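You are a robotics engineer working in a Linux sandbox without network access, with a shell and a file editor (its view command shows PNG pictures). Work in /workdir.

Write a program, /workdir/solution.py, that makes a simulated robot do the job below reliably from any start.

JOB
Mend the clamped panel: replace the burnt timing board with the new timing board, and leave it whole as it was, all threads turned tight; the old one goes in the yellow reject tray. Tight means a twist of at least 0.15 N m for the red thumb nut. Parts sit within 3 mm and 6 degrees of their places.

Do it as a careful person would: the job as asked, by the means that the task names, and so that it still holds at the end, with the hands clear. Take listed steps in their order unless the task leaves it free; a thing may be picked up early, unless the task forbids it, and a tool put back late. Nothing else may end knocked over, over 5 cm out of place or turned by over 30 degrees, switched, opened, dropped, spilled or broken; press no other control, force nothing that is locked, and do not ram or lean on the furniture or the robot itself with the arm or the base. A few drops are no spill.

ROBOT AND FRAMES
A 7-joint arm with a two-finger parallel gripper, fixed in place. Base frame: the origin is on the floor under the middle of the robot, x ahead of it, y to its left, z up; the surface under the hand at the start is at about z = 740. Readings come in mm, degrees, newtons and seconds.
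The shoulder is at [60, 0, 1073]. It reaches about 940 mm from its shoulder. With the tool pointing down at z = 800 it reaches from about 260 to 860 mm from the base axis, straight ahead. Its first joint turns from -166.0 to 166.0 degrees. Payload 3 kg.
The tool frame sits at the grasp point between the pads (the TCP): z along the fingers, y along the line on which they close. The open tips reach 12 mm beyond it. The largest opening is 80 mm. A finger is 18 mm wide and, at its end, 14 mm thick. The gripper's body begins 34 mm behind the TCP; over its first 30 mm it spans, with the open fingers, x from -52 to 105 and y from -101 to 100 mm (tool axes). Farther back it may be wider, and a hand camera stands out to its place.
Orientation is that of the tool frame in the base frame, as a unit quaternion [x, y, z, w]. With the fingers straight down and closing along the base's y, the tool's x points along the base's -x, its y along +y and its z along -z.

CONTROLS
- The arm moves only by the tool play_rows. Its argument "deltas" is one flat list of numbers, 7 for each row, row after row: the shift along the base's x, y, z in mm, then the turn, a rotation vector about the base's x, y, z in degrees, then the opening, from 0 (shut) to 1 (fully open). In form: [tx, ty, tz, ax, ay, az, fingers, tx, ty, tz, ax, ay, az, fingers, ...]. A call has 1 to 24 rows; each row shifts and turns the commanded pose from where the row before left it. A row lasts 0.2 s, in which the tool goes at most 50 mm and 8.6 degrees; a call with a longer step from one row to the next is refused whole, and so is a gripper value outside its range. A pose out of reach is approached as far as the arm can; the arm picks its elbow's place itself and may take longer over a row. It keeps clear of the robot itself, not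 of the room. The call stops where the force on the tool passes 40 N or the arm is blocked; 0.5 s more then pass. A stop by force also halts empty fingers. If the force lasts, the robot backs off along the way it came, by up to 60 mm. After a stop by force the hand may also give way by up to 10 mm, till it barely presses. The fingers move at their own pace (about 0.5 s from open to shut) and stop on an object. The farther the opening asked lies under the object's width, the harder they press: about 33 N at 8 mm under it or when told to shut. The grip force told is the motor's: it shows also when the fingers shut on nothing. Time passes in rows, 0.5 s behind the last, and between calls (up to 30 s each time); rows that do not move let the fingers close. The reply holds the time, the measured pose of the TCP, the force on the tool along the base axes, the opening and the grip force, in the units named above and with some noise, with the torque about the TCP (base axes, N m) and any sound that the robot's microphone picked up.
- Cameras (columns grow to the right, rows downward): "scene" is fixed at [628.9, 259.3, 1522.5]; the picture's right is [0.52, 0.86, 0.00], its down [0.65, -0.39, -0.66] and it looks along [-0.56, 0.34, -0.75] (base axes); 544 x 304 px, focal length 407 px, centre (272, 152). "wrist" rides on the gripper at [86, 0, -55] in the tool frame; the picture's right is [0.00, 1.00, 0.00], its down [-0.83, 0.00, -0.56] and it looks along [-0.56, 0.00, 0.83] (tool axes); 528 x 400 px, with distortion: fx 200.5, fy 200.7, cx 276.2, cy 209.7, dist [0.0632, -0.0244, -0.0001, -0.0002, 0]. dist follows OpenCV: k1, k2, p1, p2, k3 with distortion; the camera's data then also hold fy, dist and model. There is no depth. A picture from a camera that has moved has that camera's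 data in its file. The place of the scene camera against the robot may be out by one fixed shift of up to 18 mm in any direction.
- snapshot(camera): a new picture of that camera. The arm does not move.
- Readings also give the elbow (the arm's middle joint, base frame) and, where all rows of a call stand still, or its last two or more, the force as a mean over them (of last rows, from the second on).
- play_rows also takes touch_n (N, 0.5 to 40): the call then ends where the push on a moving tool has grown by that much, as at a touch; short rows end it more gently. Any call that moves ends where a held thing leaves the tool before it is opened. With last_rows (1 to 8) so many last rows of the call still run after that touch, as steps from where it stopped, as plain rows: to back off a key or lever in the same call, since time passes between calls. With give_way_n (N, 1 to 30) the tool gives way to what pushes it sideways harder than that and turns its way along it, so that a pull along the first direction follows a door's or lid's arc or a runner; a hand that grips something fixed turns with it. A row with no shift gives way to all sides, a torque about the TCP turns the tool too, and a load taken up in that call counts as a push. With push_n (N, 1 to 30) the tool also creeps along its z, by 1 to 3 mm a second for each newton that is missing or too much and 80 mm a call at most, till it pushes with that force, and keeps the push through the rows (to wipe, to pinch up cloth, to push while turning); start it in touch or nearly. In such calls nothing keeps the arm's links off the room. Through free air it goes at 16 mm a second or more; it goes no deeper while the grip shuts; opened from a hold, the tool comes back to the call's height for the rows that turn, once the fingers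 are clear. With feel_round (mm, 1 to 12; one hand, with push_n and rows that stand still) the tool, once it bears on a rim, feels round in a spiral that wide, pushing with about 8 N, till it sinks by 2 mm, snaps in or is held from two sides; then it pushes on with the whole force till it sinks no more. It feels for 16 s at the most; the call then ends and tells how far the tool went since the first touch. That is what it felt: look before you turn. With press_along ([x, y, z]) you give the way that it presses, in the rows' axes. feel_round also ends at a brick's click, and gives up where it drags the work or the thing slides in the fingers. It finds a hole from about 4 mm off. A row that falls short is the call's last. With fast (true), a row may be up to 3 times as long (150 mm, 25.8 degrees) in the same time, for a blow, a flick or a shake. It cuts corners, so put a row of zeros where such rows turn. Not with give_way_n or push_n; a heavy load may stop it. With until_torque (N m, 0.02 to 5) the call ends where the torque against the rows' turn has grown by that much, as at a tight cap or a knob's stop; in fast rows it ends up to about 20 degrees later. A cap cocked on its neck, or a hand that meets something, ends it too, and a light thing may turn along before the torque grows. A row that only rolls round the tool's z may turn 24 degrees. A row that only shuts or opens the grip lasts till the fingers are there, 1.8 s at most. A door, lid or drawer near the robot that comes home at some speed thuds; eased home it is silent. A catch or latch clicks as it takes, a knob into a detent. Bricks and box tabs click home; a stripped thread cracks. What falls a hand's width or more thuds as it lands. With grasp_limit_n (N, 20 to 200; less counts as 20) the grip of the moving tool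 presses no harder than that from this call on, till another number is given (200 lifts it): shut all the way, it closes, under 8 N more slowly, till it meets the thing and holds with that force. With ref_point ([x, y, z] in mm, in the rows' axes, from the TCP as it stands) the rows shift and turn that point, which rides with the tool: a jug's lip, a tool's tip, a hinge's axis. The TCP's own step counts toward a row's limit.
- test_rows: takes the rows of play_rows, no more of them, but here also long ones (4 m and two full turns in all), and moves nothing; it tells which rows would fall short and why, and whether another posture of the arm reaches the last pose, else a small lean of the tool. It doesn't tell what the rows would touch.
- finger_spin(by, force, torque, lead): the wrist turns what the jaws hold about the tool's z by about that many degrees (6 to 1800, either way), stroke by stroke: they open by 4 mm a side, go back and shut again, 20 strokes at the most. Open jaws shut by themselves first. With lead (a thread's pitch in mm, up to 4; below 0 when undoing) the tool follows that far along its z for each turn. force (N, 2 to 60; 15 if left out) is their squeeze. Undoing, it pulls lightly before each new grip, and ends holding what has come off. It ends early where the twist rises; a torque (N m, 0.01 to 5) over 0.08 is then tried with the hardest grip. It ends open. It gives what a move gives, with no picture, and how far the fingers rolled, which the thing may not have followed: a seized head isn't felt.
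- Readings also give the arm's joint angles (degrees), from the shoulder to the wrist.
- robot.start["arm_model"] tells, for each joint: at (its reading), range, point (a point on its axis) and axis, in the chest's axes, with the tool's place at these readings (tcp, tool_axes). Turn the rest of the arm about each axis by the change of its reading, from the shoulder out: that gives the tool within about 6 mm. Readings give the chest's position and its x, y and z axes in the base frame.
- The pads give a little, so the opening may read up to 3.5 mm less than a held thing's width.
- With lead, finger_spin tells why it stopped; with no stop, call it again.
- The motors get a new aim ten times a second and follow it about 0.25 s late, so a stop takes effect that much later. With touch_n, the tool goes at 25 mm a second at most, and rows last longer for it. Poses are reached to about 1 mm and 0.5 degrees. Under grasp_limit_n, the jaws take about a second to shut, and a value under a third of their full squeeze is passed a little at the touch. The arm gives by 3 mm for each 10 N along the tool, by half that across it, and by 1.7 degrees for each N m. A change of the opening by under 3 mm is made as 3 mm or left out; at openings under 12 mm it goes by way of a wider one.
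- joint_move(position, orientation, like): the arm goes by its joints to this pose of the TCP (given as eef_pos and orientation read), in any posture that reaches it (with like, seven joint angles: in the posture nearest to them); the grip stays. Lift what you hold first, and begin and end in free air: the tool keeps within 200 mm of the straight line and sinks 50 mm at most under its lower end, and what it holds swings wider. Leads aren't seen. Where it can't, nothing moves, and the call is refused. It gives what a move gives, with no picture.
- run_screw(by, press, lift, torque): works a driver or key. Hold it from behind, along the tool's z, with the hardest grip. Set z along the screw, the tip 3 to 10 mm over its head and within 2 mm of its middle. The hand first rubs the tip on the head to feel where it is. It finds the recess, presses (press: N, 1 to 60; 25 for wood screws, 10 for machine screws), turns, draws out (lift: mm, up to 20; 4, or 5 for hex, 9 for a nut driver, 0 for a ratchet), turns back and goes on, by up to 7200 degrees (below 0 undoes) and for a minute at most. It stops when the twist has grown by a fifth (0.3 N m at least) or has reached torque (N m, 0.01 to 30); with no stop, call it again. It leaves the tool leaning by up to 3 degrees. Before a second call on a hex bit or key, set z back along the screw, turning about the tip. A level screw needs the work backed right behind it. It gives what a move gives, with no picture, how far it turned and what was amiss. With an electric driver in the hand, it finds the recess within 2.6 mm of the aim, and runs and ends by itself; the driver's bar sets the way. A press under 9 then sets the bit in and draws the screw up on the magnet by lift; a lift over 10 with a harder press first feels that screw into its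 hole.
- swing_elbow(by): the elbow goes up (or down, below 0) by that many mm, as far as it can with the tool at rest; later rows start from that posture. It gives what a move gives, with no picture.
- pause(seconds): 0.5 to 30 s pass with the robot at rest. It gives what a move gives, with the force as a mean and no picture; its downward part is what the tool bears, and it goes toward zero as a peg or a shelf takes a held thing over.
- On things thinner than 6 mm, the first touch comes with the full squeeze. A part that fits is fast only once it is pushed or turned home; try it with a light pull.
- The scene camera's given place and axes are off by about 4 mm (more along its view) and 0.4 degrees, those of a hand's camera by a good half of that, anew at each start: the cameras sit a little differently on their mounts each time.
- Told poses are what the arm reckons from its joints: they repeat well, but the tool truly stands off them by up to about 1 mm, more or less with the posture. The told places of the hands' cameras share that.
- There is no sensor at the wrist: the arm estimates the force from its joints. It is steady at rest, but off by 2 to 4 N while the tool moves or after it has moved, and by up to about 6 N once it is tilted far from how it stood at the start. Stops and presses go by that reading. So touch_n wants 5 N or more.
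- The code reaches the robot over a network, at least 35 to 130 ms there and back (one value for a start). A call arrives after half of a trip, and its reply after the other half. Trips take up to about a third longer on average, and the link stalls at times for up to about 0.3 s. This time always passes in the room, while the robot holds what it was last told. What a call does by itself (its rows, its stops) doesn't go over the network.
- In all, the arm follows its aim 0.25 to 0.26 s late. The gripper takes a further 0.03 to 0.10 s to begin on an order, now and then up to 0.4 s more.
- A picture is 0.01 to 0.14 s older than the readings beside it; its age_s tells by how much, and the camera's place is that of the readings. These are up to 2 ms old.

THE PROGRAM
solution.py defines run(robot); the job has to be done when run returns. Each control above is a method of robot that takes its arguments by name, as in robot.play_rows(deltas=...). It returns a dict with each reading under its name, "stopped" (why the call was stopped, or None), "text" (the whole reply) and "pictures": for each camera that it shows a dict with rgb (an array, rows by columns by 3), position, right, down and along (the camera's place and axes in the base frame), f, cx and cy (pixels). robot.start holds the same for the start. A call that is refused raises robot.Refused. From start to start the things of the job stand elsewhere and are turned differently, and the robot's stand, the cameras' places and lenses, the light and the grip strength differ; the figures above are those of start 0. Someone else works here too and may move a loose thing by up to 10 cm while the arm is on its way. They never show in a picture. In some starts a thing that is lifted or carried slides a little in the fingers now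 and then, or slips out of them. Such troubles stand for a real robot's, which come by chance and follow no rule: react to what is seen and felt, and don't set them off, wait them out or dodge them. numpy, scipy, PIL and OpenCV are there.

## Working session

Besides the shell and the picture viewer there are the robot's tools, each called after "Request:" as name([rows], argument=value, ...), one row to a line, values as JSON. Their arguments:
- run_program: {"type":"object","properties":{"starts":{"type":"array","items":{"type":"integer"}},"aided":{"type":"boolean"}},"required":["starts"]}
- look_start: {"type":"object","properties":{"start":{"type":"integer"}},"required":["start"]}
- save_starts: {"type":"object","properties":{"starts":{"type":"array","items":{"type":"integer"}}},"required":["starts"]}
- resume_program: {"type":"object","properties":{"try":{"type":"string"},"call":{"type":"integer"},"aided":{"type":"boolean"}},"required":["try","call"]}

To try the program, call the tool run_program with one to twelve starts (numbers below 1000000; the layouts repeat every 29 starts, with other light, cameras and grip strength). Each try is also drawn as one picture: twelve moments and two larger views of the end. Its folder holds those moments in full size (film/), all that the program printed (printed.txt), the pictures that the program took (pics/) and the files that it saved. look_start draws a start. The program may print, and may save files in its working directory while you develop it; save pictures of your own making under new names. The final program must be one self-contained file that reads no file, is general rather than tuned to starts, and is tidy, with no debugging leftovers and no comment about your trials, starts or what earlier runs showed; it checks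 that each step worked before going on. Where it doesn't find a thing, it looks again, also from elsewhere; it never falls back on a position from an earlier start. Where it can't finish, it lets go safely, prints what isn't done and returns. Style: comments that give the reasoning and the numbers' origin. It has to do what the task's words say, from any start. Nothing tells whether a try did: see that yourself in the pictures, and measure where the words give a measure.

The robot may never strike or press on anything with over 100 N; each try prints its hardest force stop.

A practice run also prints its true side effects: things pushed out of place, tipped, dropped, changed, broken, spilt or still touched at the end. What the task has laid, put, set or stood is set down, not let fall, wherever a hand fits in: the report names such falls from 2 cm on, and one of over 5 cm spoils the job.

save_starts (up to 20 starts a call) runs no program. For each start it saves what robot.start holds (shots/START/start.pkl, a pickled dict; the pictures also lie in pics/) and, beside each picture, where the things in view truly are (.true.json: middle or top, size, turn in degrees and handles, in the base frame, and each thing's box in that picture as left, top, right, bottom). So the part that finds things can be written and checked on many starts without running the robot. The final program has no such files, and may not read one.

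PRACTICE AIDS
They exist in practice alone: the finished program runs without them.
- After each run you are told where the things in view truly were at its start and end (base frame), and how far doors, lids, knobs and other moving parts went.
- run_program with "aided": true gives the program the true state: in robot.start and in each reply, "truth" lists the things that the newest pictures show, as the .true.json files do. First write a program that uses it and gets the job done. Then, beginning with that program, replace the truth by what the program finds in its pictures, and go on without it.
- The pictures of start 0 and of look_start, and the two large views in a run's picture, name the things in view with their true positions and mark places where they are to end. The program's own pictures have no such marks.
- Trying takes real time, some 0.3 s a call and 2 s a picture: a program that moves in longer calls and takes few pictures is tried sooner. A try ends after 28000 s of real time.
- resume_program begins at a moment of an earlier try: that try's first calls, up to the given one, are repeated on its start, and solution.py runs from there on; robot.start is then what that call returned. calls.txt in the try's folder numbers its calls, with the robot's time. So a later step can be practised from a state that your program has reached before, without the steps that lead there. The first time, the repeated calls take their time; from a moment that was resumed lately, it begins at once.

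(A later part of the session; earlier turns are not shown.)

```bash
cd /workdir; cat src/d_cell.py
```

```text
# ---------------------------------------------------------------- seeing and handling

BENCH_Z = 740.0     # as told; the panel's survey measures it
CARRY_HEIGHT = 38.0  # over the bench: clears the parked cover (32 mm), and a slip falls little
ON_STUDS = (0.5, 0.5, 0.3, 0.05, 0.05, 0.15)  # how much the panel seems to move with the arm's posture
LIES = [(0, 0, 0), (14, 0, 0), (-14, 0, 0), (5, 0, 16), (5, 0, -16), (5, 22, 0), (5, -22, 0)]  # mm, degrees


def guess_panel(view):
    """The best match of a picture's coloured spots with the clamps, nuts and strip: (score, frame)."""
    def spots(colour, height):
        mask = (coloured(view.rgb, colour) & (view.clear > 0)).astype(np.uint8)
        _, _, stats, centres = cv2.connectedComponentsWithStats(mask)
        order = [i for i in np.argsort(-stats[:, cv2.CC_STAT_AREA]) if i and stats[i, cv2.CC_STAT_AREA] > 4]
        return view.on_level(centres[order[:25]], BENCH_Z + height) @ [1, 1j, 0]

    # Places are complex numbers here, so that a turn and a scale make one factor.
    orange, red, green = spots("orange", 18), spots("red", 58), spots("green", 32)
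    clamps = np.array(CLAMPS) @ [1, 1j]
    marks = [(clamps, orange), (STUD_X * np.array(SIDES), red), (84 * np.array(SIDES) - 55j, green)]
    best = (0.0, None)
    for first, second in itertools.permutations(orange, 2):
        for one, other in itertools.combinations(clamps, 2):
            factor = (second - first) / (other - one)
            if not 0.88 < abs(factor) < 1.12:
                continue
            origin = first - factor * one
            score = sum(np.sum(np.clip(1.3 - abs((origin + factor * model)[:, None] - seen).min(1) / 25, 0, 1))
                        for model, seen in marks if len(seen))
            if score > best[0]:
                best = (score, pose(origin.real, origin.imag, BENCH_Z, np.angle(factor, deg=True)))
    return best


class Cell:
    """The robot with what it knows of the bench: the panel's frame and the loose parts."""

    def __init__(self, robot, parts):
        self.robot, self.arm, self.parts = robot, Arm(robot), parts
        self.mount = np.zeros(6)
        self.panel = None
        self.held = None      # the part in the fingers,
        self.grasp = None     # how it was taken,
        self.in_hand = None   # and its frame in the tool's

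    def look(self):
        picture = self.robot.snapshot(camera="wrist")["pictures"]["wrist"]
        return View(picture, self.mount, self.arm.tool, self.arm.width)

    def over(self, x, y, z, yaw):
        """The tool pointing down at a place in the panel's frame; the camera is on the side `yaw`."""
        return self.panel @ pose(x, y, z, yaw) @ DOWN

    # ------------------------------------------------------------ room

    def ground(self, points, margin, without=None):
        """The height of the highest known thing within `margin` of each point."""
        heights = np.full(len(points), self.panel[2, 3])
        things = [(self.panel, PANEL_BLOCKS)] + [(part.frame, part.blocks) for part in self.parts
                                                 if part.frame is not None and part not in (self.held, without)]
        for frame, blocks in things:
            local = place(inverse(pose(*frame[:3, 3], yaw_of(frame))), points)
            for x, y, length, width, top in blocks:
                near = (abs(local[:, 0] - x) < length / 2 + margin) & (abs(local[:, 1] - y) < width / 2 + margin)
                top = max(place(frame, [(x + i * length / 2, y + j * width / 2, z) for i in SIDES
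                                        for j in SIDES for z in (0, top)])[:, 2])
                heights[near] = np.maximum(heights[near], top)
        return heights

    def clearance(self, tool, opening, margin=1.5, without=None):
        """How far the hand in that pose is over everything else."""
        points = place(tool, hand_points(opening))
        return np.min(points[:, 2] - self.ground(points, margin, without))

    def raised(self, tool):
        """That pose, lifted as far as is needed for the hand and its load to move about there."""
        points = hand_points(self.arm.width)
        if self.held:
            points = np.vstack([points, place(self.in_hand, self.held.points())])
        points = place(tool, points)
        floor = np.maximum(self.ground(points, 14) + 6, self.panel[2, 3] + CARRY_HEIGHT)
        return lifted(tool, max(0, np.max(floor - points[:, 2])))

    def travel(self, target, opening=None):
        """Goes up, across as low as is clear, and down to the target."""
        arm = self.arm
        if opening is not None:
            arm.opening = opening
        pace = 25.0 if self.held else 42.0
        for _ in range(3):
            way = arm.way_to(target, 0.8 * pace)
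            heights = np.array([self.raised(frame)[2, 3] for frame in way])
            # Each step is as high as its neighbours need, which covers the stretch between them.
            heights = np.max([heights, np.r_[heights[1:], 0], np.r_[0, heights[:-1]]], 0) if len(way) > 2 \
                else np.full(2, heights.max())
            for frame, height in zip(way, heights):
                frame[2, 3] = height
            first = [way[0], None] if heights[0] > arm.aim[2, 3] + 1 else []
            last = [None, target] if heights[-1] > target[2, 3] + 1 else []
            if not arm.follow(first + way[1:] + last, pace):
                return
            arm.shift(25)
        raise GiveUp("the arm can't get there: " + str(arm.reply["stopped"]))

    def look_from(self, tool):
        self.travel(self.raised(tool))
        return self.look()

    # ------------------------------------------------------------ the panel

    def search_views(self):
        """Pictures of the room: those of the start, then from the hand, turned and swung round."""
        arm = self.arm
        yield View(self.robot.start["pictures"]["scene"])
        yield View(self.robot.start["pictures"]["wrist"], self.mount, arm.tool, arm.width)
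        x, y, z = arm.tool[:3, 3]
        for swing in (0, 40, -40):
            for turn in (0, 60, -60):
                outward = np.degrees(np.arctan2(y, x)) + 180 + turn
                tool = pose(yaw=swing) @ pose(x, y, max(z, BENCH_Z + 320), outward) @ DOWN
                arm.follow(arm.way_to(tool, 40))
                yield self.look()

    def find_panel(self, outlines):
        """Finds the panel by its colours and makes sure of it from close by."""
        for view in self.search_views():
            score, self.panel = guess_panel(view)
            if score < 4.2:  # of 8 marks; two of them match by construction
                continue
            # Across at the present height, since nothing is known of the bench yet.
            height = max(self.arm.aim[2, 3] - BENCH_Z, 260)
            self.arm.follow(self.arm.way_to(self.over(0, -110, height, -90), 40))
            score, self.panel = guess_panel(self.look())
            if score < 5.5:
                continue
            view = self.look_from(self.over(0, -60, 180, -90))
            score, self.panel = guess_panel(view)
            if score >= 5.5:
                self.panel, share, _ = fit([view], outlines, self.panel, (8, 8, 8, 0.3, 0.3, 3), (10, 7, 4, 3))
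                if share > 0.4:
                    return view
            self.arm.shift(height - 180, 45)
        raise GiveUp("the panel wasn't found")

    def survey(self, outlines, first_view):
        """Fits the panel and the hand camera's mount together. Views from half a turn round tell
        the one from the other, except in height: a touch on the heat sink settles that."""
        views = [first_view] + [self.look_from(self.over(*spot)) for spot in (
            (-15, -25, 115, -135), (0, -10, 105, -90), (10, -20, 115, -45), (20, -15, 110, 0), (15, 0, 120, 45))]
        self.panel, share, self.mount = fit(views, outlines, self.panel, (5, 5, 5, 0.1, 0.1, 1),
                                            (8, 8, 6, 4, 3, 2.5), (2, 2, 2, 0.3, 0.3, 0.3))
        if share < 0.45:
            raise GiveUp("the panel doesn't look as it should")
        expected = self.over(0, -12, 65 + FINGER_TIP, -90)
        self.travel(lifted(expected, 12), opening=0)
        error = self.arm.feel(expected, 10, 1.5)
        if abs(error) > 7:
            raise GiveUp("the cover isn't where it was seen")
        self.panel[2, 3] += error
        self.mount[:3] += views[-1].told[2, :3] * error
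        self.arm.shift(15)

    # ------------------------------------------------------------ loose parts

    def candidates(self, view, part, radius):
        """Level frames at which the picture has a patch of the part's colour and size."""
        colour, middle, length, width, direction = part.patch
        search = copy.copy(view)
        search.clear = view.clear.copy()
        for other in self.parts:
            if other is not part and other.frame is not None and other.patch[0] == colour:
                search.blank(place(other.frame, other.corners()))
        for block in PANEL_COLOURS.get(colour, []):
            search.blank(place(self.panel, corners(block, block[4] - 8)))
        for patch in patches(search, pose(*place(part.frame, middle)), colour, length, width, radius, 3):
            for turn in (0, 90, 180, 270)[:part.period // 90 or 1]:
                if turn % 180 == 0 or length < 1.5 * width:
                    yield patch @ pose(yaw=turn - direction) @ pose(*-np.array(middle))

    def taken(self, frame, part):
        """Whether a like part is known to lie at that frame."""
        return any(other is not part and other.frame is not None and other.patch == part.patch
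                   and np.linalg.norm(other.frame[:3, 3] - frame[:3, 3]) < 12 for other in self.parts)

    def recognise(self, view, part, radius):
        """Finds a part in one picture, at its last known place or within `radius` of it."""
        if self.held and self.held is not part:
            view.blank(place(self.arm.tool @ self.in_hand, self.held.corners()))
        for guess in [part.frame] + ([] if part.home is None else [self.panel @ part.home]):
            frame, share, _ = fit([view], part.outlines, guess, (4, 4, 1.5, 3, 3, 5))
            if share > GOOD_FIT + 0.05 and np.linalg.norm(between(guess, frame)[:3]) < 6 \
                    and not self.taken(frame, part):
                return frame
        fits = []
        for guess in self.candidates(view, part, radius):
            # It may lie higher or lower along the line of sight, and lean either way.
            middle = place(guess, part.patch[1])
            sight = (view.camera[:3, 3] - middle) / (view.camera[2, 3] - middle[2])
            for rise, roll, pitch in LIES:
                about = moved(pose(*middle + rise * sight, yaw_of(guess)), np.r_[0, 0, 0, place(pose(yaw=yaw_of(guess)), (roll, pitch, 0))])
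                start = about @ pose(*-np.array(part.patch[1]))
                fits.append(fit([view], part.outlines, start, (8, 8, 8, 8, 8, 10), (9, 6, 4, 2.5))[:2])
                if fits[-1][1] > 0.8 or (fits[-1][1] < 0.2 and rise == roll == pitch == 0):
                    break
        frame, share = max(fits, key=lambda found: found[1], default=(None, 0))
        return frame if share > GOOD_FIT else None

    def grasps_of(self, part):
        """The ways to take a part as it lies, the best first: (grasp, tool's pose).

        A lean under 5 degrees is left to the pads, since it is hardly more than the fit's scatter.
        """
        upright = self.panel[:3, :3] if not part.period else pose(yaw=yaw_of(part.frame))[:3, :3]
        if tilt_of(part.frame) > 5:
            upright = Rotation.align_vectors(part.frame[:3, 2], [0, 0, 1])[0].as_matrix() @ upright \
                if not part.period else part.frame[:3, :3]
        ways = []
        for order, grasp in enumerate(part.grasps):
            for turn in np.arange(0, 360, part.period or 15):
                tool = pose(yaw=turn) @ grasp.tool
                tool[:3, 3] = place(part.frame, tool[:3, 3])
                tool[:3, :3] = upright @ tool[:3, :3]
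                room = self.clearance(tool, grasp.opening, without=part)
                off = abs(wrap(yaw_of(tool) - yaw_of(self.panel) - part.side))
                cost = 200 * order + off + 1000 * max(0, -room - 1) + 20 * max(0, 15 - self.arm.turn_to(tool)[1])
                ways.append((cost, grasp, tool))
        return [way[1:] for way in sorted(ways, key=lambda way: way[0])]

    def vantage(self, part, height):
        """A pose from which the camera looks nearly straight down on a part, past the fingers."""
        yaw = yaw_of(self.grasps_of(part)[0][1]) if part.grasps else yaw_of(self.panel) + part.side
        return pose(*place(part.frame, part.patch[1]), yaw) @ pose(-42, 0, height) @ DOWN

    def locate(self, part):
        """Finds a part anew from close by; where it isn't there, from higher up and from the sides."""
        close = 30 + 0.45 * part.patch[2]
        for height, x, y, radius in ((0, 0, 0, 120), (150, 0, 0, 200), (150, -60, 110, 260),
                                     (150, -60, -110, 260), (230, 90, 0, 320))[part.astray:]:
            if height:
                tool = self.vantage(part, height) @ pose(x, y)
                frame = self.recognise(self.look_from(tool), part, radius)
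                if frame is None:
                    continue
                part.frame = frame
            for _ in range(3):
                view = self.look_from(self.vantage(part, close))
                frame = self.recognise(view, part, 120)
                if frame is None:
                    break
                shift, part.frame = between(part.frame, frame), frame
                if np.linalg.norm(shift[:2]) < 15 and (not part.period or abs(shift[5]) < 20):
                    part.astray = False
                    return view
        raise GiveUp(f"the {part.name} wasn't found")

    def pick(self, part, first):
        """Takes a part from where it was found in the picture `first`."""
        arm = self.arm
        grasp, tool = self.grasps_of(part)[0]
        back = pose(z=grasp.tool[2, 3] - part.top - 17)  # the fingertips are then 5 mm over it
        # A second picture from just over it gives its height and lean, and shows it is still there.
        self.travel(self.raised(tool @ back), grasp.opening)
        second = self.look()
        if fit([second], part.outlines, part.frame, (1.5, 1.5, 1.5, 1, 1, 2), (4, 2.5))[1] < GOOD_FIT - 0.15:
            raise Mishap("it has moved")
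        part.frame = fit([first, second], part.outlines, part.frame, (2, 2, 1, 3, 3, 2), (4, 2.5))[0]
        grasp, tool = self.grasps_of(part)[0]
        if np.linalg.norm(between(arm.aim, tool)[3:]) > 10 or grasp.opening != arm.opening:
            self.travel(self.raised(tool @ back), grasp.opening)
        arm.follow([tool @ back], 5, touch_n=TOUCH + 2)
        arm.settle(tool @ back)
        if arm.feel(tool, 4 * grasp.by_touch, 1.5 if grasp.by_touch else 3, tool[:3, 2]) > 2.5:
            raise Mishap("the fingers came down on something")
        if grasp.by_touch:
            arm.follow([arm.aim @ pose(z=-0.4)])
        self.close_on(part, grasp)

    def close_on(self, part, grasp):
        """Shuts the fingers, and notes how the part sits in them."""
        arm = self.arm
        in_hand = inverse(arm.tool) @ part.frame
        arm.fingers(0)
        if abs(arm.width - grasp.width) > 2.6:
            arm.fingers(grasp.opening)
            raise Mishap(f"the fingers shut at {arm.width:.0f} mm")
        arm.held_width = grasp.width
        self.held, self.grasp, self.in_hand = part, grasp, in_hand
        seen, share, _ = fit([self.look()], part.outlines, arm.tool @ in_hand, (1.5, 1.5, 0.5, 1, 1, 2))
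        self.first_sight = inverse(arm.tool) @ seen
        # The pads have centred and squared it. Along the camera's line of sight a small part's
        # place is vague, so there the view from above counts, and the picture only shows changes.
        if part.patch[2] < 40:
            self.in_hand = self.first_sight.copy()
            self.in_hand[[0, 2], 3] = in_hand[[0, 2], 3]
        else:
            self.in_hand = self.first_sight
        self.as_taken = self.in_hand

    def check_hold(self):
        """Looks how the held part sits now. Gives the picture and how far it has slid (mm)."""
        arm, part = self.arm, self.held
        view = self.look()
        last = self.first_sight @ inverse(self.as_taken) @ self.in_hand
        seen, share, _ = fit([view], part.outlines, arm.tool @ last, (1.5, 1.5, 0.5, 1, 1, 2) if part.patch[2] < 40 else (3, 3, 3, 4, 4, 4))
        if share < GOOD_FIT - 0.15:
            return view, np.inf
        self.in_hand = self.as_taken @ inverse(self.first_sight) @ inverse(arm.tool) @ seen
        return view, np.linalg.norm(place(self.in_hand, part.corners()) - place(self.as_taken, part.corners()), axis=1).max()

    def tool_for(self, frame):
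        """The tool's pose that brings the held part to a frame; a round part leaves the turn free."""
        if self.held.period:
            turns = [pose(yaw=turn) for turn in range(0, 360, self.held.period)]
            tools = [frame @ turn @ inverse(self.in_hand) for turn in turns]
            return min(tools, key=lambda tool: abs(wrap(yaw_of(tool) - yaw_of(frame @ self.grasp.tool))))
        return frame @ DOWN @ pose(*-self.in_hand[:3, 3])

    def let_go(self, opening=None):
        """Opens, and rises straight up from the part."""
        arm, part = self.arm, self.held
        part.frame = arm.tool @ self.in_hand
        arm.fingers(opening or self.grasp.opening)
        self.held = None
        arm.shift(part.top + 22 - self.grasp.tool[2, 3] + 10)

    def set_down(self, frame):
        """Lays the held part at a level frame; false where something else is in the way."""
        arm = self.arm
        tool = self.tool_for(frame)
        self.travel(self.raised(tool))
        if arm.feel(tool, 6, 4) > 8:
            arm.shift(15)
            return False
        self.let_go()
        return True

    def free_spots(self, part, grasp):
        """Frames on the bare bench before the panel with room for a part and the fingers."""
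        cell, half_x, half_y, middle = 2.0, 330, 90, -190
        view = self.look_from(self.over(0, -125, 190, -90))
        rgb, seen = view.from_above(self.panel @ pose(0, middle), half_x, half_y, cell)
        rgb = cv2.GaussianBlur(rgb, (0, 0), 0.8)
        x, y = np.meshgrid(np.arange(-half_x, half_x + 1, cell), np.arange(-half_y, half_y + 1, cell) + middle)
        points = place(self.panel, np.stack([x, y, 0 * x], -1).reshape(-1, 3))
        known = (self.ground(points, 3) > self.panel[2, 3]).reshape(x.shape)
        # Bare bench has the colour of the strip just before the panel, in light or shade, and
        # hangs together with it; the bench's edge and all things on it differ.
        strip = seen & ~known & (abs(x) < 120) & (y > -150) & (y < -112)
        value = rgb.sum(-1)
        shares = rgb / (value[..., None] + 1)
        bare = (seen & ~known & (abs(shares - np.median(shares[strip], 0)).max(-1) < 0.025)
                & (value > 0.3 * np.median(value[strip])))
        bare = cv2.morphologyEx(bare.astype(np.uint8), cv2.MORPH_OPEN, np.ones((3, 3), np.uint8))
        labels = cv2.connectedComponents(bare, connectivity=4)[1]
        bare = bare * (labels == np.argmax(np.bincount(labels[strip], bare[strip])))
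        # The part with its open fingers, and 7 mm round them, has to lie on bare bench.
        yaw = part.side - yaw_of(grasp.tool)
        fingers = hand_points(grasp.opening)
        outline = place(pose(yaw=yaw), np.vstack([part.points(), place(grasp.tool, fingers[fingers[:, 2] > -10])]))
        low, high = outline[:, :2].min(0) - 7, outline[:, :2].max(0) + 7
        size = np.ceil((high - low) / cell).astype(int)
        fits = cv2.erode(bare, np.ones(size[::-1], np.uint8), anchor=tuple((-low / cell).astype(int).tolist()),
                         borderValue=0) > 0
        spots = []
        for i in np.argsort(np.hypot(x[fits] - part.parking[0], y[fits] - part.parking[1])):
            frame = self.panel @ pose(x[fits][i], y[fits][i], 0, yaw)
            if all(np.linalg.norm(frame[:2, 3] - spot[:2, 3]) > 35 for spot in spots) \
                    and self.clearance(frame @ grasp.tool, grasp.opening, 5) > -0.1:
                spots.append(frame)
                if len(spots) == 3:
                    break
        if not spots:
            raise GiveUp(f"there is no room to lay the {part.name} down")
        return spots
```

```bash
cd /workdir; cat src/e_job.py; cat dev/log.py dev/mk.sh dev/lib.py dev/lg dev/show.py
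```

```text
# ---------------------------------------------------------------- the job

PITCH = 0.8         # mm a turn, of the studs' thread
STROKE = 90.0       # degrees; farther round, a finger would meet the heat sink
STROKE_ENDS = (-45.0, 45.0)
TIGHT = 0.3         # N m: twice what is asked, since the torque reading scatters by 0.1


class Repair(Cell):
    """Takes the panel apart and builds it up again round the new board."""

    def __init__(self, robot):
        self.nuts = [thumb_nut(side + " thumb nut") for side in ("right", "left")]
        self.links = [cable_link(side + " cable link") for side in ("right", "left")]
        self.cover, self.tray = shield_cover(), reject_tray()
        self.old_board = timing_board("burnt timing board", "green")
        self.new_board = timing_board("new timing board", "blue")
        super().__init__(robot, self.nuts + self.links + [self.cover, self.tray, self.old_board, self.new_board])
        for side, nut, link in zip(SIDES, self.nuts, self.links):
            nut.home, link.home = pose(STUD_X * side, 0, 50), pose(30 * side, -39.8, 35)
            nut.side, link.side = -90, 0
        self.cover.home, self.cover.side = pose(0, 0, 33), -90
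        self.old_board.home = self.new_board.home = pose(0, 0, 31.1)
        self.old_board.side, self.new_board.side, self.tray.side = -90, 0, -90
        self.nuts[0].parking, self.nuts[1].parking = (20, -135), (20, -215)
        self.cover.parking = (-75, -150)
        self.links[0].parking = self.links[1].parking = (60, -160)
        self.strokes = {}

    def steps(self):
        return ([("find the panel and the parts", self.take_stock)]
                + [(f"take off the {nut.name}", lambda nut=nut: self.remove_nut(nut)) for nut in self.nuts]
                + [(f"take off the {part.name}", lambda part=part: self.remove(part))
                   for part in [self.cover] + self.links]
                + [("lay the burnt board in the reject tray", self.reject_board),
                   ("fit the new timing board", self.fit_board)]
                + [(f"plug in the {link.name}", lambda link=link: self.fit_link(link)) for link in self.links[::-1]]
                + [("put the shield cover on", self.fit_cover)]
                + [(f"tighten the {nut.name}", lambda nut=nut: self.fit_nut(nut)) for nut in self.nuts[::-1]])

    def take_stock(self):
        outlines = PANEL_OUTLINES + [ring(STUD_X * side, 0, 64, 12.5, "red", 24, wall=None) for side in SIDES]
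        view = self.find_panel(outlines)
        for part in self.nuts + [self.cover]:
            part.frame = self.panel @ part.home
        self.survey(outlines, view)
        for part in self.nuts + self.links + [self.cover, self.old_board]:
            part.frame = self.panel @ part.home
        for part, height in ((self.new_board, 18), (self.tray, 0)):
            self.discover(part, height)

    def discover(self, part, height):
        """Looks for a part on the bench round the panel."""
        for x, y in ((170, -140), (300, -140), (-170, -140), (0, -200), (-300, -140)):
            view = self.look_from(self.over(x, y, 210, -90))
            part.frame = self.panel @ pose(x, y + 60, height)
            part.frame = self.recognise(view, part, 280)
            if part.frame is not None:
                return
        raise GiveUp(f"the {part.name} wasn't found")

    def at_home(self, part):
        """How far a part was last seen from its place (mm, at its farthest corner)."""
        home = self.panel @ part.home
        if not part.period:
            return np.linalg.norm(part.frame[:3, 3] - home[:3, 3])
        return min(np.linalg.norm(place(part.frame @ pose(yaw=turn), part.corners()) - place(home, part.corners()),
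                                  axis=1).max() for turn in range(0, 360, part.period))

    # ------------------------------------------------------------ taking apart

    def draw_off(self):
        """Lifts the held part straight up, clear of the studs or sockets."""
        arm = self.arm
        height = self.raised(arm.aim)[2, 3]
        for _ in range(4):
            if not arm.shift(height - arm.aim[2, 3], 4, touch_n=14):
                return
        raise GiveUp(f"the {self.held.name} is stuck")

    def park(self, spots):
        if not any(self.set_down(spot) for spot in spots):
            raise GiveUp(f"the {self.held.name} can't be laid down")

    def remove(self, part):
        if part.astray:
            self.locate(part)
            if self.lies_well(part):
                return
        spots = self.free_spots(part, part.grasps[0])
        self.pick(part, self.locate(part))
        self.draw_off()
        self.park(spots)

    def lies_well(self, part):
        """Whether a part that slipped lies flat on the bench, where it can stay."""
        return part.frame[2, 3] < self.panel[2, 3] + 3 and tilt_of(part.frame) < 6

    def stroke_back(self, nut, way):
        """Opens and rolls the hand back to the start of a stroke (way 1 undoes, -1 does up)."""
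        arm = self.arm
        turn = wrap(yaw_of(self.panel) - way * STROKE / 2 - yaw_of(arm.aim))
        arm.held_width = None
        arm.play([STILL] + [[0, 0, 0, 0, 0, turn / 4]] * 4, [nut.grasps[0].opening] * 5)

    def stroke(self, nut, way, rows=4, **options):
        """Shuts on the nut and turns it, following its thread. Tells whether the turn was stopped."""
        arm = self.arm
        row = np.array([0, 0, PITCH / 360, 0, 0, 1]) * way * STROKE / rows
        stopped = arm.play([STILL] + [row] * rows, [0] * (rows + 1), **options)
        if abs(arm.width - nut.grasps[0].width) > 3:
            raise Mishap("the nut isn't between the fingers")
        return stopped

    def remove_nut(self, nut):
        arm, grasp = self.arm, nut.grasps[0]
        if nut in self.strokes:
            return self.remove(nut)
        spots = self.free_spots(nut, grasp)
        tool = self.panel @ nut.home @ pose(yaw=-STROKE / 2) @ grasp.tool
        near = lifted(tool, 20)
        self.travel(near, grasp.opening)
        arm.settle(near)
        if arm.feel(tool, -0.3) > 2.5:
            raise Mishap("the fingers came down on something")
        for count in range(1, 61):
            self.stroke(nut, 1)
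            # The stud stands 11 mm over the cover, its last 6 mm a plain lead-in. So the nut can't
            # be free within five turns; then a light pull (7 N) after each stroke tells.
            if count >= 20:
                height = arm.tool[2, 3]
                arm.play([[0, 0, 1.5, 0, 0, 0]] * 2 + [STILL] * 2)
                if arm.tool[2, 3] - height > 1.8:
                    break
                arm.shift(-3)
            self.stroke_back(nut, 1)
        else:
            raise GiveUp(f"the {nut.name} doesn't come off")
        self.strokes[nut] = count
        nut.frame = arm.tool @ inverse(grasp.tool)
        self.close_on(nut, grasp)
        self.draw_off()
        self.park(spots)

    def in_tray(self):
        local = place(inverse(self.tray.frame) @ self.old_board.frame, self.old_board.corners())
        return bool(np.all(abs(local[:, :2]) < (56, 78)) and local[:, 2].max() < 20)

    def reject_board(self):
        board, tray = self.old_board, self.tray
        self.locate(tray)
        view = self.locate(board)
        if self.in_tray():
            return
        self.pick(board, view)
        self.draw_off()
        for _ in range(4):
            # Lengthwise, and the way round that keeps the hand's camera to the front or the right.
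            spots = [pose(*tray.frame[:2, 3], self.panel[2, 3] + 4, yaw_of(tray.frame) + turn) @ pose(0, 10)
                     for turn in (90, 270)]
            spot = min(spots, key=lambda spot: abs(wrap(yaw_of(self.tool_for(spot)) - yaw_of(self.panel) + 20)))
            self.travel(self.raised(self.tool_for(spot)))
            before, view = tray.frame, self.check_hold()[0]
            frame = self.recognise(view, tray, 140)
            if frame is None:
                self.locate(tray)
            else:
                tray.frame = frame
            if np.linalg.norm(between(before, tray.frame)[:2]) < 8 and self.set_down(spot):
                break
        else:
            raise GiveUp("the burnt board doesn't go into the tray")
        self.locate(board)
        if not self.in_tray():
            raise Mishap("it doesn't lie in the tray")

    # ------------------------------------------------------------ building up

    def line_up(self, home, height):
        """Holds the part that high over its place. The part and the panel are taken from one and
        the same picture, so that the arm's own errors drop out. Gives the tool's pose at home."""
        arm, part = self.arm, self.held
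        self.travel(lifted(self.tool_for(self.panel @ home), height))
        view, slide = self.check_hold()
        view.blank(place(arm.tool @ self.in_hand, part.corners()))
        panel = fit([view], PANEL_OUTLINES, self.panel, ON_STUDS, (4, 2.5))[0]
        tool = self.tool_for(panel @ home)
        arm.follow([lifted(tool, height)], 5)
        arm.settle(lifted(tool, height))
        return tool

    def thread_on(self, home, height, depth):
        """Lowers the held part over the studs till it is within `depth` of its place."""
        arm = self.arm
        for attempt in range(4):
            tool = self.line_up(home, height)
            if arm.feel(tool, 5) < depth:
                return
            if attempt:
                arm.play([STILL] * 4, push_n=8, feel_round=2 + attempt)
                arm.aim = arm.tool
                if arm.feel(tool, 5) < depth:
                    return
            arm.shift(tool[2, 3] + height - arm.aim[2, 3], 5)
        raise GiveUp(f"the {self.held.name} doesn't go over the studs")

    def fit_board(self):
        board = self.new_board
        view = self.locate(board)
        if self.at_home(board) < 2.2:
            return
        self.pick(board, view)
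        self.draw_off()
        self.thread_on(board.home, 35, 8)
        self.let_go(self.grasp.width + 9)
        board.frame = self.panel @ board.home
        self.locate(board)
        if self.at_home(board) > 2.2:
            raise Mishap("it doesn't sit in its place")

    def fit_link(self, link):
        arm = self.arm
        self.pick(link, self.locate(link))
        self.draw_off()
        for attempt in range(5):
            tool = self.line_up(link.home, 8)
            arm.follow([moved(arm.aim, np.r_[place(pose(yaw=yaw_of(self.panel)), ((0, 1, -1, 2, -2)[attempt], 0, 0)), 0, 0, 0])])
            arm.feel(tool, 3, 1.5)
            if arm.heard("snap"):
                break
            arm.play([[0, 0, -0.5, 0, 0, 0]] * 24, touch_n=22)
            if arm.heard("snap"):
                break
            arm.shift(8, 4)
        else:
            raise GiveUp(f"the {link.name} doesn't snap in")
        self.let_go()
        link.frame = self.panel @ link.home
        self.locate(link)
        if self.at_home(link) > 2.2:
            raise Mishap("it doesn't sit in its place")

    def fit_cover(self):
        cover = self.cover
        view = self.locate(cover)
        if self.at_home(cover) < 4:
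            return
        self.pick(cover, view)
        self.draw_off()
        self.thread_on(cover.home, 33, 4)
        self.let_go()
        cover.frame = self.panel @ cover.home
        self.locate(cover)
        if self.at_home(cover) > 4:
            raise Mishap("it doesn't sit in its place")

    def fit_nut(self, nut):
        arm = self.arm
        self.pick(nut, self.locate(nut))
        self.draw_off()
        self.thread_on(nut.home @ pose(0, 0, 5, STROKE / 2), 12, 2.5)
        arm.shift(-1.5)
        arm.held_width = None
        for count in range(1, 61):
            if self.stroke(nut, -1, until_torque=TIGHT):
                self.stroke_back(nut, -1)
                if self.stroke(nut, -1, 12, until_torque=TIGHT):
                    break
            self.stroke_back(nut, -1)
        else:
            raise GiveUp(f"the {nut.name} doesn't get tight")
        self.let_go()
        nut.frame = self.panel @ nut.home

    # ------------------------------------------------------------ the whole

    def recover(self):
        """Gets the empty hand clear after a mishap."""
        if self.held:
            frame = self.arm.tool @ self.in_hand
            height = np.median(self.ground(place(frame, self.held.points()), 10))
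            self.held.frame, self.held.astray = pose(*frame[:2, 3], height, yaw_of(frame)), True
            self.held = None
        self.arm.held_width = None
        self.arm.shift(30)

    def carry_out(self):
        steps = self.steps()
        for index, (name, step) in enumerate(steps):
            try:
                for attempt in range(5):
                    try:
                        step()
                        break
                    except Mishap as mishap:
                        print(f"{name}: {mishap}; trying again")
                        self.recover()
                else:
                    raise GiveUp("it went wrong five times")
            except GiveUp as reason:
                print(f"Stopped: {reason}. Not done: " + "; ".join(name for name, _ in steps[index:]))
                return
            print("Done:", name)
        self.travel(self.over(0, -100, 200, -90), 80)


def run(robot):
    Repair(robot).carry_out()


# ================= development layer =================
import pickle, json, traceback, os
np.set_printoptions(precision=2,suppress=True,linewidth=200)
_L=[]; _REC=[]; _VIEWS={}
def L(*a): _L.append(f"[{len(_REC)} {max([r[2].get('time',0) for r in _REC[-3:]] or [0]):.0f}s] "+' '.join(str(x) for x in a))
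def _f(F): return np.r_[F[:3,3],yaw_of(F),tilt_of(F)]
class _Rec:
    def __init__(s,robot,replay=None,upto=0):
        s.r=robot; s.old=[]; s.dir=replay
        if replay:
            d=pickle.load(open(replay+'/rec.pkl','rb')); s.old=d['rec'][:upto]; s.start=d['start']
        else: s.start=robot.start
        s.Refused=getattr(robot,'Refused',Exception)
    def __getattr__(s,name):
        def call(**k):
            n=len(_REC)
            if n<len(s.old):
                nm,_,r=s.old[n]
                assert nm==name,(n,nm,name)
                r=dict(r); 
                if r.get('pictures'):
                    r['pictures']={c:dict(p,rgb=cv2.imdecode(p['png'],1)) for c,p in r['pictures'].items()}
            else: r=getattr(s.r,name)(**k)
            q=dict(r); q['pictures']={c:dict({a:b for a,b in p.items() if a!='rgb'},png=p['png'] if 'png' in p else cv2.imencode('.png',np.ascontiguousarray(p['rgb']))[1]) for c,p in (r.get('pictures') or {}).items()}
            _REC.append((name,k,q))
            if name=='play_rows':
                h=[x for x in r['text'].split('\n') if x.startswith('heard')]
                o={a:b for a,b in k.items() if a!='deltas'}
                if (r['stopped'] and not ('as much as was asked' in r['stopped'] and k.get('touch_n')==TOUCH)) or h or 'feel_round' in k: L('   .',o,'p',r['eef_pos'],'F',r['ft_force'],'Tz',r['wrist_torque'][2],'w',r['grip_width'],(r['stopped'] or '')[:70],h, r['text'][:300].replace('\n',' ') if 'feel_round' in k else '')
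            return r
        return call
def _truth(part):
    key={'nut':'red thumb nut','link':'amber cable link','cover':'shield cover'}.get(part.name.split()[-1],part.name)
    for nm,k,r in _REC[::-1]:
        if nm=='snapshot':
            c=place(part.frame if part is not _CELL[0].held else _CELL[0].arm.tool@_CELL[0].in_hand,(part.blocks[0][0],part.blocks[0][1],part.top/2))
            T=[t for t in r.get('truth') or [] if key in t['name'] and 'centre' in t]
            if not T: return ''
            t=min(T,key=lambda t:np.linalg.norm(c-t['centre'])); return f"| est-true {c-t['centre']} true yaw {t['yaw']} tilt {t.get('tilt')}"
_CELL=[None]
def _wrap(cls,name,after):
    f=getattr(cls,name)
    def g(self,*a,**k):
        r=f(self,*a,**k); after(self,r,*a,**k); return r
    setattr(cls,name,g)
_fit=fit
def fit(views,outlines,frame,slack,*a,**k):
    r=_fit(views,outlines,frame,slack,*a,**k); L('      fit',len(views),'n',len(outlines),outlines[0].tint,'d',between(frame,r[0]),'q %.2f'%r[1]); return r
def _look(s,v): _VIEWS[len(_REC)]=dict(mount=s.mount.copy(),tool=s.arm.tool,w=s.arm.width,panel=s.panel,parts={p.name:(p.frame if p is not s.held else s.arm.tool@s.in_hand) for p in s.parts})
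_wrap(Cell,'look',_look)
_wrap(Cell,'survey',lambda s,r,*a: L('survey panel',_f(s.panel),'mount',s.mount))
_wrap(Cell,'locate',lambda s,r,p: L('located',p.name,_f(inverse(s.panel)@p.frame),_truth(p)))
_wrap(Cell,'close_on',lambda s,r,p,g: L('holds',p.name,'w',s.arm.width,'in_hand',s.in_hand[:3,3],'sight',s.first_sight[:3,3],_truth(p)))
_wrap(Cell,'check_hold',lambda s,r: L('hold check',s.held.name,'slide %.1f'%r[1],'in_hand',s.in_hand[:3,3],_truth(s.held)))
_wrap(Repair,'line_up',lambda s,r,*a: L('lined up; tool home',_f(r),'err',between(s.arm.tool,r)[[0,1,3,4,5]]))
_wrap(Arm,'feel',lambda s,r,*a: L('   feel short %.1f'%r,'p',s.tool[:3,3],'F',s.force))
def _fs(s,r,p,g):
    L('spots',p.name,[np.round((inverse(s.panel)@x)[:2,3]).tolist() for x in r])
    if hasattr(s,'bare'): cv2.imwrite('bare_%d.png'%len(_REC),s.bare*255)
_wrap(Cell,'free_spots',_fs)
_print=print
def print(*a): L('>>>',*a); (_print(*a) if not str(a[0]).startswith('Done') else None)
REPLAY=None
def run(robot):
    rec=_Rec(robot,*REPLAY) if REPLAY else _Rec(robot)
    try:
        job=Repair(rec); _CELL[0]=job; job.carry_out(); _print('end; strokes',list(job.strokes.values()))
    except Exception:
        L(traceback.format_exc()); _print(traceback.format_exc()[-900:])
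    finally:
        open('log.txt','w').write('\n'.join(_L)+'\n')
        pickle.dump(dict(start=rec.start,rec=_REC,views=_VIEWS),open('rec.pkl','wb'))
#!/bin/bash
# mk.sh [trydir upto]  -> dev build ; mk.sh final -> clean build
cd /workdir
if [ "$1" = final ]; then cat src/*.py > solution.py; else
cat src/*.py dev/log.py > solution.py
[ -n "$1" ] && echo "REPLAY=('/workdir/runs/$1',$2)" >> solution.py
fi
python -m pyflakes solution.py 2>/dev/null | grep -v redefinition; python -c "import ast;ast.parse(open('/workdir/solution.py').read())"
import sys,pickle,json,glob
sys.path.insert(0,'/workdir/dev')
from PIL import Image
for f in sorted(glob.glob('/workdir/src/*.py')): exec(compile(open(f).read(),f,'exec'))
def ld(f):
    if f.endswith('.pkl'): return pickle.load(open(f,'rb'))
    d=json.load(open(f[:-4]+'.json')); d['rgb']=np.array(Image.open(f).convert('RGB')); return d
TC=np.eye(4); 
_a=np.radians(34.1)
TC[:3]=np.column_stack([[0,1,0],[-np.cos(_a),0,-np.sin(_a)],[-np.sin(_a),0,np.cos(_a)],[86,0,-55]])
def mkview(f,mount=np.zeros(6),w=80):
    d=ld(f); v=View(d); return View(d,mount,v.told@inverse(TC),w)
def draw(v,items,sc=2,crop=None,label=''):
    im=cv2.resize((255*(v.rgb/255)**0.75).astype(np.uint8),None,fx=sc,fy=sc,interpolation=cv2.INTER_CUBIC)
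    cs,_=cv2.findContours(cv2.resize(1-v.clear,None,fx=sc,fy=sc,interpolation=0),cv2.RETR_LIST,cv2.CHAIN_APPROX_SIMPLE); cv2.drawContours(im,cs,-1,(255,255,0),1)
    for outl,fr in items:
        eye=place(inverse(fr),v.camera[:3,3])
        for o in outl:
            p=o.points.copy(); fa=np.sum((eye-p)*o.normals,1)>0
            if o.wall: p[fa,2]-=o.wall
            if o.wall is None: p=p[~fa]
            for u in v.project(place(fr,p)).clip(-99,3000): cv2.circle(im,tuple(np.round(((u+.5)*sc-.5)*16).astype(int).tolist()),14,(0,255,0),-1,cv2.LINE_AA,4)
    if crop: im=np.ascontiguousarray(im[int(crop[1]*sc):int(crop[3]*sc),int(crop[0]*sc):int(crop[2]*sc)])
    cv2.putText(im,label,(4,14),0,0.5,(255,255,255),1)
    return im
from geo import save
np.set_printoptions(precision=2,suppress=True,linewidth=200)
class Try:
    def __init__(s,name):
        d=pickle.load(open(f'/workdir/runs/{name}/rec.pkl','rb')); s.rec=d['rec']; s.views=d['views']; s.start=d['start']
    def view(s,n,mount=None):
        p=s.rec[n-1][2]['pictures']['wrist']; m=s.views[n]
        return View(dict(p,rgb=cv2.imdecode(p['png'],1)),m['mount'] if mount is None else mount,m['tool'],m['w'])
    def truth(s,n): return s.rec[n-1][2].get('truth')
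    def between(s,a,b): return [n for n in s.views if a<=n<=b]
#!/bin/bash
# lg try [from-regex]
if [ -n "$2" ]; then sed -n "/$2/,\$p" /workdir/runs/$1/log.txt; else cat /workdir/runs/$1/log.txt; fi | grep -v "      fit" | sed 's/  */ /g; s/stopped in row//; s/the commanded pose.*\[\]//; s/\[ /[/g' | cut -c1-${W:-170}
exec(open('/workdir/dev/lib.py').read())
# show.py try from to [scale cols]
t=Try(sys.argv[1]); ns=t.between(int(sys.argv[2]),int(sys.argv[3])); sc=float(sys.argv[4]) if len(sys.argv)>4 else .75
ims=[]
for n in ns:
    im=cv2.resize((255*(t.view(n).rgb/255)**.8).astype(np.uint8),None,fx=sc,fy=sc,interpolation=cv2.INTER_AREA if sc<1 else cv2.INTER_CUBIC); cv2.putText(im,str(n),(4,16),0,.6,(0,255,0),2); ims.append(im)
save('pics/m.png',ims,int(sys.argv[5]) if len(sys.argv)>5 else 4)
```

```bash
cd /workdir; ls runs; ls runs/015_start2 runs/015_start2/film; dev/lg 015_start2 | tail -42
```

```text
002_start1
003_start0
004_start0
005_start0
006_start0
007_start0
008_start0
009_start0
010_start0
011_start0
012_start0
013_start0
014_start0
015_start0
015_start1
015_start2
015_start3
runs/015_start2:
calls.txt
film
film.png
log.txt
pics
printed.txt
rec.pkl
solution.py

runs/015_start2/film:
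00_0s.png
01_23s.png
02_48s.png
03_71s.png
04_93s.png
05_121s.png
06_144s.png
07_180s.png
08_226s.png
09_280s.png
10_347s.png
11_408s.png
[164 276s] >>> Done: take off the left thumb nut
[166 278s] spots shield cover [[-76.0, -150.0], [-66.0, -184.0], [110.0, -138.0]]
[168 280s] located shield cover [-0.05 0.53 32.5 -0.07 2.43] | est-true [1.2 -1.34 -1.05] true yaw -45.0 tilt 2
[174 286s] feel short 0.5 p [553.4 508.7 804.4] F [0.4 0.8 0.5]
[176 287s] holds shield cover w 29.7 in_hand [-12.15 -0.95 30.41] sight [-12.15 -0.95 30.41] | est-true [0.5 -1.14 0.19] true yaw -45.0 tilt 2
[179 296s] feel short 0.3 p [393.6 456.7 771. ] F [-1.5 1.9 1.3]
[181 298s] >>> Done: take off the shield cover
[183 301s] spots right cable link [[60.0, -160.0], [84.0, -186.0], [94.0, -150.0]]
[185 304s] located right cable link [30.04 -39.85 35.91 -0.12 0.37] | est-true [1.02 -1.02 0.57] true yaw -45.0 tilt 0
[192 311s] feel short -0.1 p [555.3 466.7 790.9] F [-0.6 1.7 0.3]
[194 312s] holds right cable link w 30.0 in_hand [-1.52 -0.43 15.42] sight [-1.14 -0.43 15.41] | est-true [0.71 -1.08 -0.13] true yaw -45.0 tilt 0
[195 315s] . {'touch_n': 14} p [555.3, 467.8, 819.6] F [1.0, 2.0, -0.4] Tz -0.07 w 30.0 ['heard: pop'] 
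[197 320s] feel short 1.3 p [491.6 360.7 756.9] F [-0.8 -0.1 0.3]
[199 322s] >>> Done: take off the right cable link
[201 325s] spots left cable link [[100.0, -160.0], [100.0, -196.0], [132.0, -176.0]]
[203 329s] located left cable link [-30. -39.51 36.08 0.02 0.15] | est-true [1.61 -0.56 0.7 ] true yaw -45.0 tilt 0
[211 338s] feel short 0.0 p [512.2 510.5 790.7] F [-0.1 1.3 -0.1]
[212 338s] . {} p [512.2, 510.5, 790.8] F [0.3, 1.2, -0.2] Tz 0.05 w 30.0 ['heard: pop'] 
[213 338s] holds left cable link w 30.0 in_hand [-0.48 0.22 15.51] sight [-0.15 0.22 15.76] | est-true [0.96 -0.48 -0.41] true yaw -45.0 tilt 0
[216 347s] feel short 0.4 p [519.8 334. 756.1] F [-0.9 -1.3 1.6]
[218 349s] >>> Done: take off the left cable link
[224 355s] located reject tray [240.58 19.03 -0.64 0.04 0.3 ] | est-true [1.1 -1.25 0.02] true yaw -45.0 tilt 0
[226 358s] located burnt timing board [0.14 0.42 31.74 0.06 1.81] | est-true [1.05 -0.53 -0.68] true yaw -45.0 tilt 0
[230 362s] feel short 46.9 p [554.7 471.5 832.6] F [-0.6 1.5 1.1]
[230 362s] >>> lay the burnt board in the reject tray: the fingers came down on something; trying again
[233 366s] located reject tray [240.93 18.7 -1.04 0.04 0.63] | est-true [1.16 -1.62 -0.37] true yaw -45.0 tilt 0
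[235 369s] located burnt timing board [-0.04 0.1 32.07 0.09 1.98] | est-true [0.7 -0.64 -0.37] true yaw -45.0 tilt 0
[239 374s] feel short 47.1 p [554.8 471.1 832.5] F [0.4 1.7 0.6]
[239 374s] >>> lay the burnt board in the reject tray: the fingers came down on something; trying again
[242 377s] located reject tray [240.54 18.79 -1.09 0.05 0.53] | est-true [1.01 -1.32 -0.43] true yaw -45.0 tilt 0
[244 380s] located burnt timing board [0.28 0.11 31.8 -0.12 1.59] | est-true [0.91 -0.81 -0.57] true yaw -45.0 tilt 0
[248 385s] feel short 47.5 p [554.8 471.3 833.5] F [-1.7 1.2 -0.2]
[248 385s] >>> lay the burnt board in the reject tray: the fingers came down on something; trying again
[251 388s] located reject tray [240.73 18.76 -0.94 0.03 0.54] | est-true [1.08 -1.46 -0.27] true yaw -45.0 tilt 0
[253 391s] located burnt timing board [0.49 0.39 32.08 0.07 1.7 ] | est-true [1.29 -0.8 -0.31] true yaw -45.0 tilt 0
[257 396s] feel short 46.7 p [555.1 471.2 832.2] F [-1.5 2.3 0.9]
[257 396s] >>> lay the burnt board in the reject tray: the fingers came down on something; trying again
[260 400s] located reject tray [241.09 18.37 -0.97 0.04 0.62] | est-true [1.07 -1.97 -0.3 ] true yaw -45.0 tilt 0
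[262 402s] located burnt timing board [0.46 0.11 32.11 0.14 1.9 ] | est-true [1.09 -1.01 -0.31] true yaw -45.0 tilt 0
[266 407s] feel short 46.7 p [555.5 470.8 832.5] F [0.7 0.1 0. ]
[266 407s] >>> lay the burnt board in the reject tray: the fingers came down on something; trying again
[267 408s] >>> Stopped: it went wrong five times. Not done: lay the burnt board in the reject tray; fit the new timing board; plug in the left cable link; plug in the rig
```

```bash
cd /workdir; dev/lg 015_start0 | tail -42
```

```text
[210 352s] >>> Done: take off the left cable link
[212 356s] located reject tray [239.54 20.66 -0.74 0.08 0.22] | est-true [0.79 -1.07 -0.57] true yaw 0.0 tilt 0
[214 358s] located burnt timing board [-1.05 0.48 32.04 0.13 1.32] | est-true [0.14 -0.67 -0.69] true yaw 0.0 tilt 0
[220 365s] feel short -0.4 p [109.8 584.6 784.8] F [0.6 -1.3 0.3]
[223 366s] holds burnt timing board w 30.8 in_hand [-28.38 29.31 13.13] sight [-28.38 29.31 13.13] | est-true [0.58 -0.96 -0.69] true yaw 0.0 tilt 1
[226 373s] hold check burnt timing board slide 1.7 in_hand [-28.26 30.41 12.94] | est-true [0.87 -1.63 -0.18] true yaw 89.0 tilt 1
[228 377s] feel short -0.4 p [339.4 662.3 756.9] F [1.7 -0.9 1.4]
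[232 380s] located burnt timing board [230.03 21.32 3.05 90.32 0.34] | est-true [0.29 -0.31 -1.31] true yaw 90.0 tilt 0
[232 380s] >>> Done: lay the burnt board in the reject tray
[234 383s] located new timing board [239.97 -136.03 17.88 -11.61 1.4 ] | est-true [0.79 -0.56 -0.5 ] true yaw -12.0 tilt 0
[238 387s] feel short 0.1 p [318.4 464.8 766.3] F [1.2 -0.4 -0.1]
[240 389s] holds new timing board w 48.8 in_hand [0.51 -9.93 8.02] sight [0.51 -9.93 8.02] | est-true [0.93 -1.49 -0.36] true yaw -12.0 tilt 0
[243 395s] hold check new timing board slide 0.9 in_hand [-0.22 -9.72 8.3 ] | est-true [1.35 -0.98 -0.21] true yaw 0.0 tilt 0
[244 396s] lined up; tool home [80.67 602.19 779.57 -0.31 0.21] err [0.07 -0.01 -0.09 0.04 0.26]
[246 400s] feel short 5.0 p [80.4 602.3 784.6] F [0. -2.7 3.7]
[250 406s] located new timing board [-0.23 0.02 32.11 -0.11 1.98] | est-true [0.92 -1.16 -0.74] true yaw 0.0 tilt 0
[250 406s] >>> Done: fit the new timing board
[252 409s] located left cable link [100.49 -160.48 0.68 0.47 1.31] | est-true [1.22 -0.85 1.24] true yaw 0.0 tilt 0
[257 415s] feel short 0.1 p [180.9 451.4 756.5] F [0. -2.2 1.4]
[259 416s] holds left cable link w 30.1 in_hand [0.24 0.4 15.62] sight [0.88 0.4 15.26] | est-true [1.18 -0.94 0.18] true yaw 0.0 tilt 0
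[262 422s] hold check left cable link slide 0.4 in_hand [0.1 0.64 15.53] | est-true [1.28 -0.68 -0.02] true yaw 0.0 tilt 2
[265 424s] lined up; tool home [50.05 572.39 790.77 -0.56 2.44] err [0.15 0.19 0.04 -0.1 -0.09]
[267 428s] feel short 1.6 p [50.2 572.5 792.4] F [2.4 -2.2 1.4]
[268 433s] . {'touch_n': 22} p [50.5, 572.3, 790.8] F [1.1, -0.4, -0.1] Tz -0.09 w 30.1  21: the force on the tool changed by as much as was ask ['heard: snap'] 
[272 437s] located left cable link [-29.74 -39.98 36.16 -0.32 0.19] | est-true [1.34 -1.02 0.47] true yaw 0.0 tilt 0
[272 437s] >>> Done: plug in the left cable link
[276 440s] located right cable link [35.12 -176.59 1.13 0.68 0.69] | est-true [1.87 -0.83 1.65] true yaw 1.0 tilt 0
[281 446s] feel short 9.0 p [115.7 435.2 765.6] F [1.8 -0.7 2.1]
[281 446s] >>> plug in the right cable link: the fingers came down on something; trying again
[284 448s] located right cable link [34.96 -176.82 0.59 0.7 0.75] | est-true [1.7 -1.04 1.12] true yaw 1.0 tilt 0
[292 455s] feel short 9.5 p [116.4 435.4 766. ] F [2.3 0.2 1.4]
[292 455s] >>> plug in the right cable link: the fingers came down on something; trying again
[295 458s] located right cable link [34.81 -176.48 0.92 0.75 0.7 ] | est-true [1.55 -0.67 1.44] true yaw 1.0 tilt 0
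[303 466s] feel short 9.4 p [115.8 436. 765.8] F [0.2 -0.8 -0.5]
[303 466s] >>> plug in the right cable link: the fingers came down on something; trying again
[306 468s] located right cable link [34.89 -176.47 0.91 0.89 0.61] | est-true [1.64 -0.69 1.44] true yaw 1.0 tilt 0
[311 473s] feel short 9.8 p [115.7 435.6 765.8] F [-0.2 -2.8 1. ]
[311 473s] >>> plug in the right cable link: the fingers came down on something; trying again
[314 476s] located right cable link [34.62 -176.34 0.32 0.76 0.55] | est-true [1.37 -0.56 0.85] true yaw 1.0 tilt 0
[319 481s] feel short 10.2 p [115.4 435.5 766. ] F [1.3 -1.2 0.3]
[319 481s] >>> plug in the right cable link: the fingers came down on something; trying again
[320 482s] >>> Stopped: it went wrong five times. Not done: plug in the right cable link; put the shield cover on; tighten the left thumb nut; tighten the right thumb nut
```

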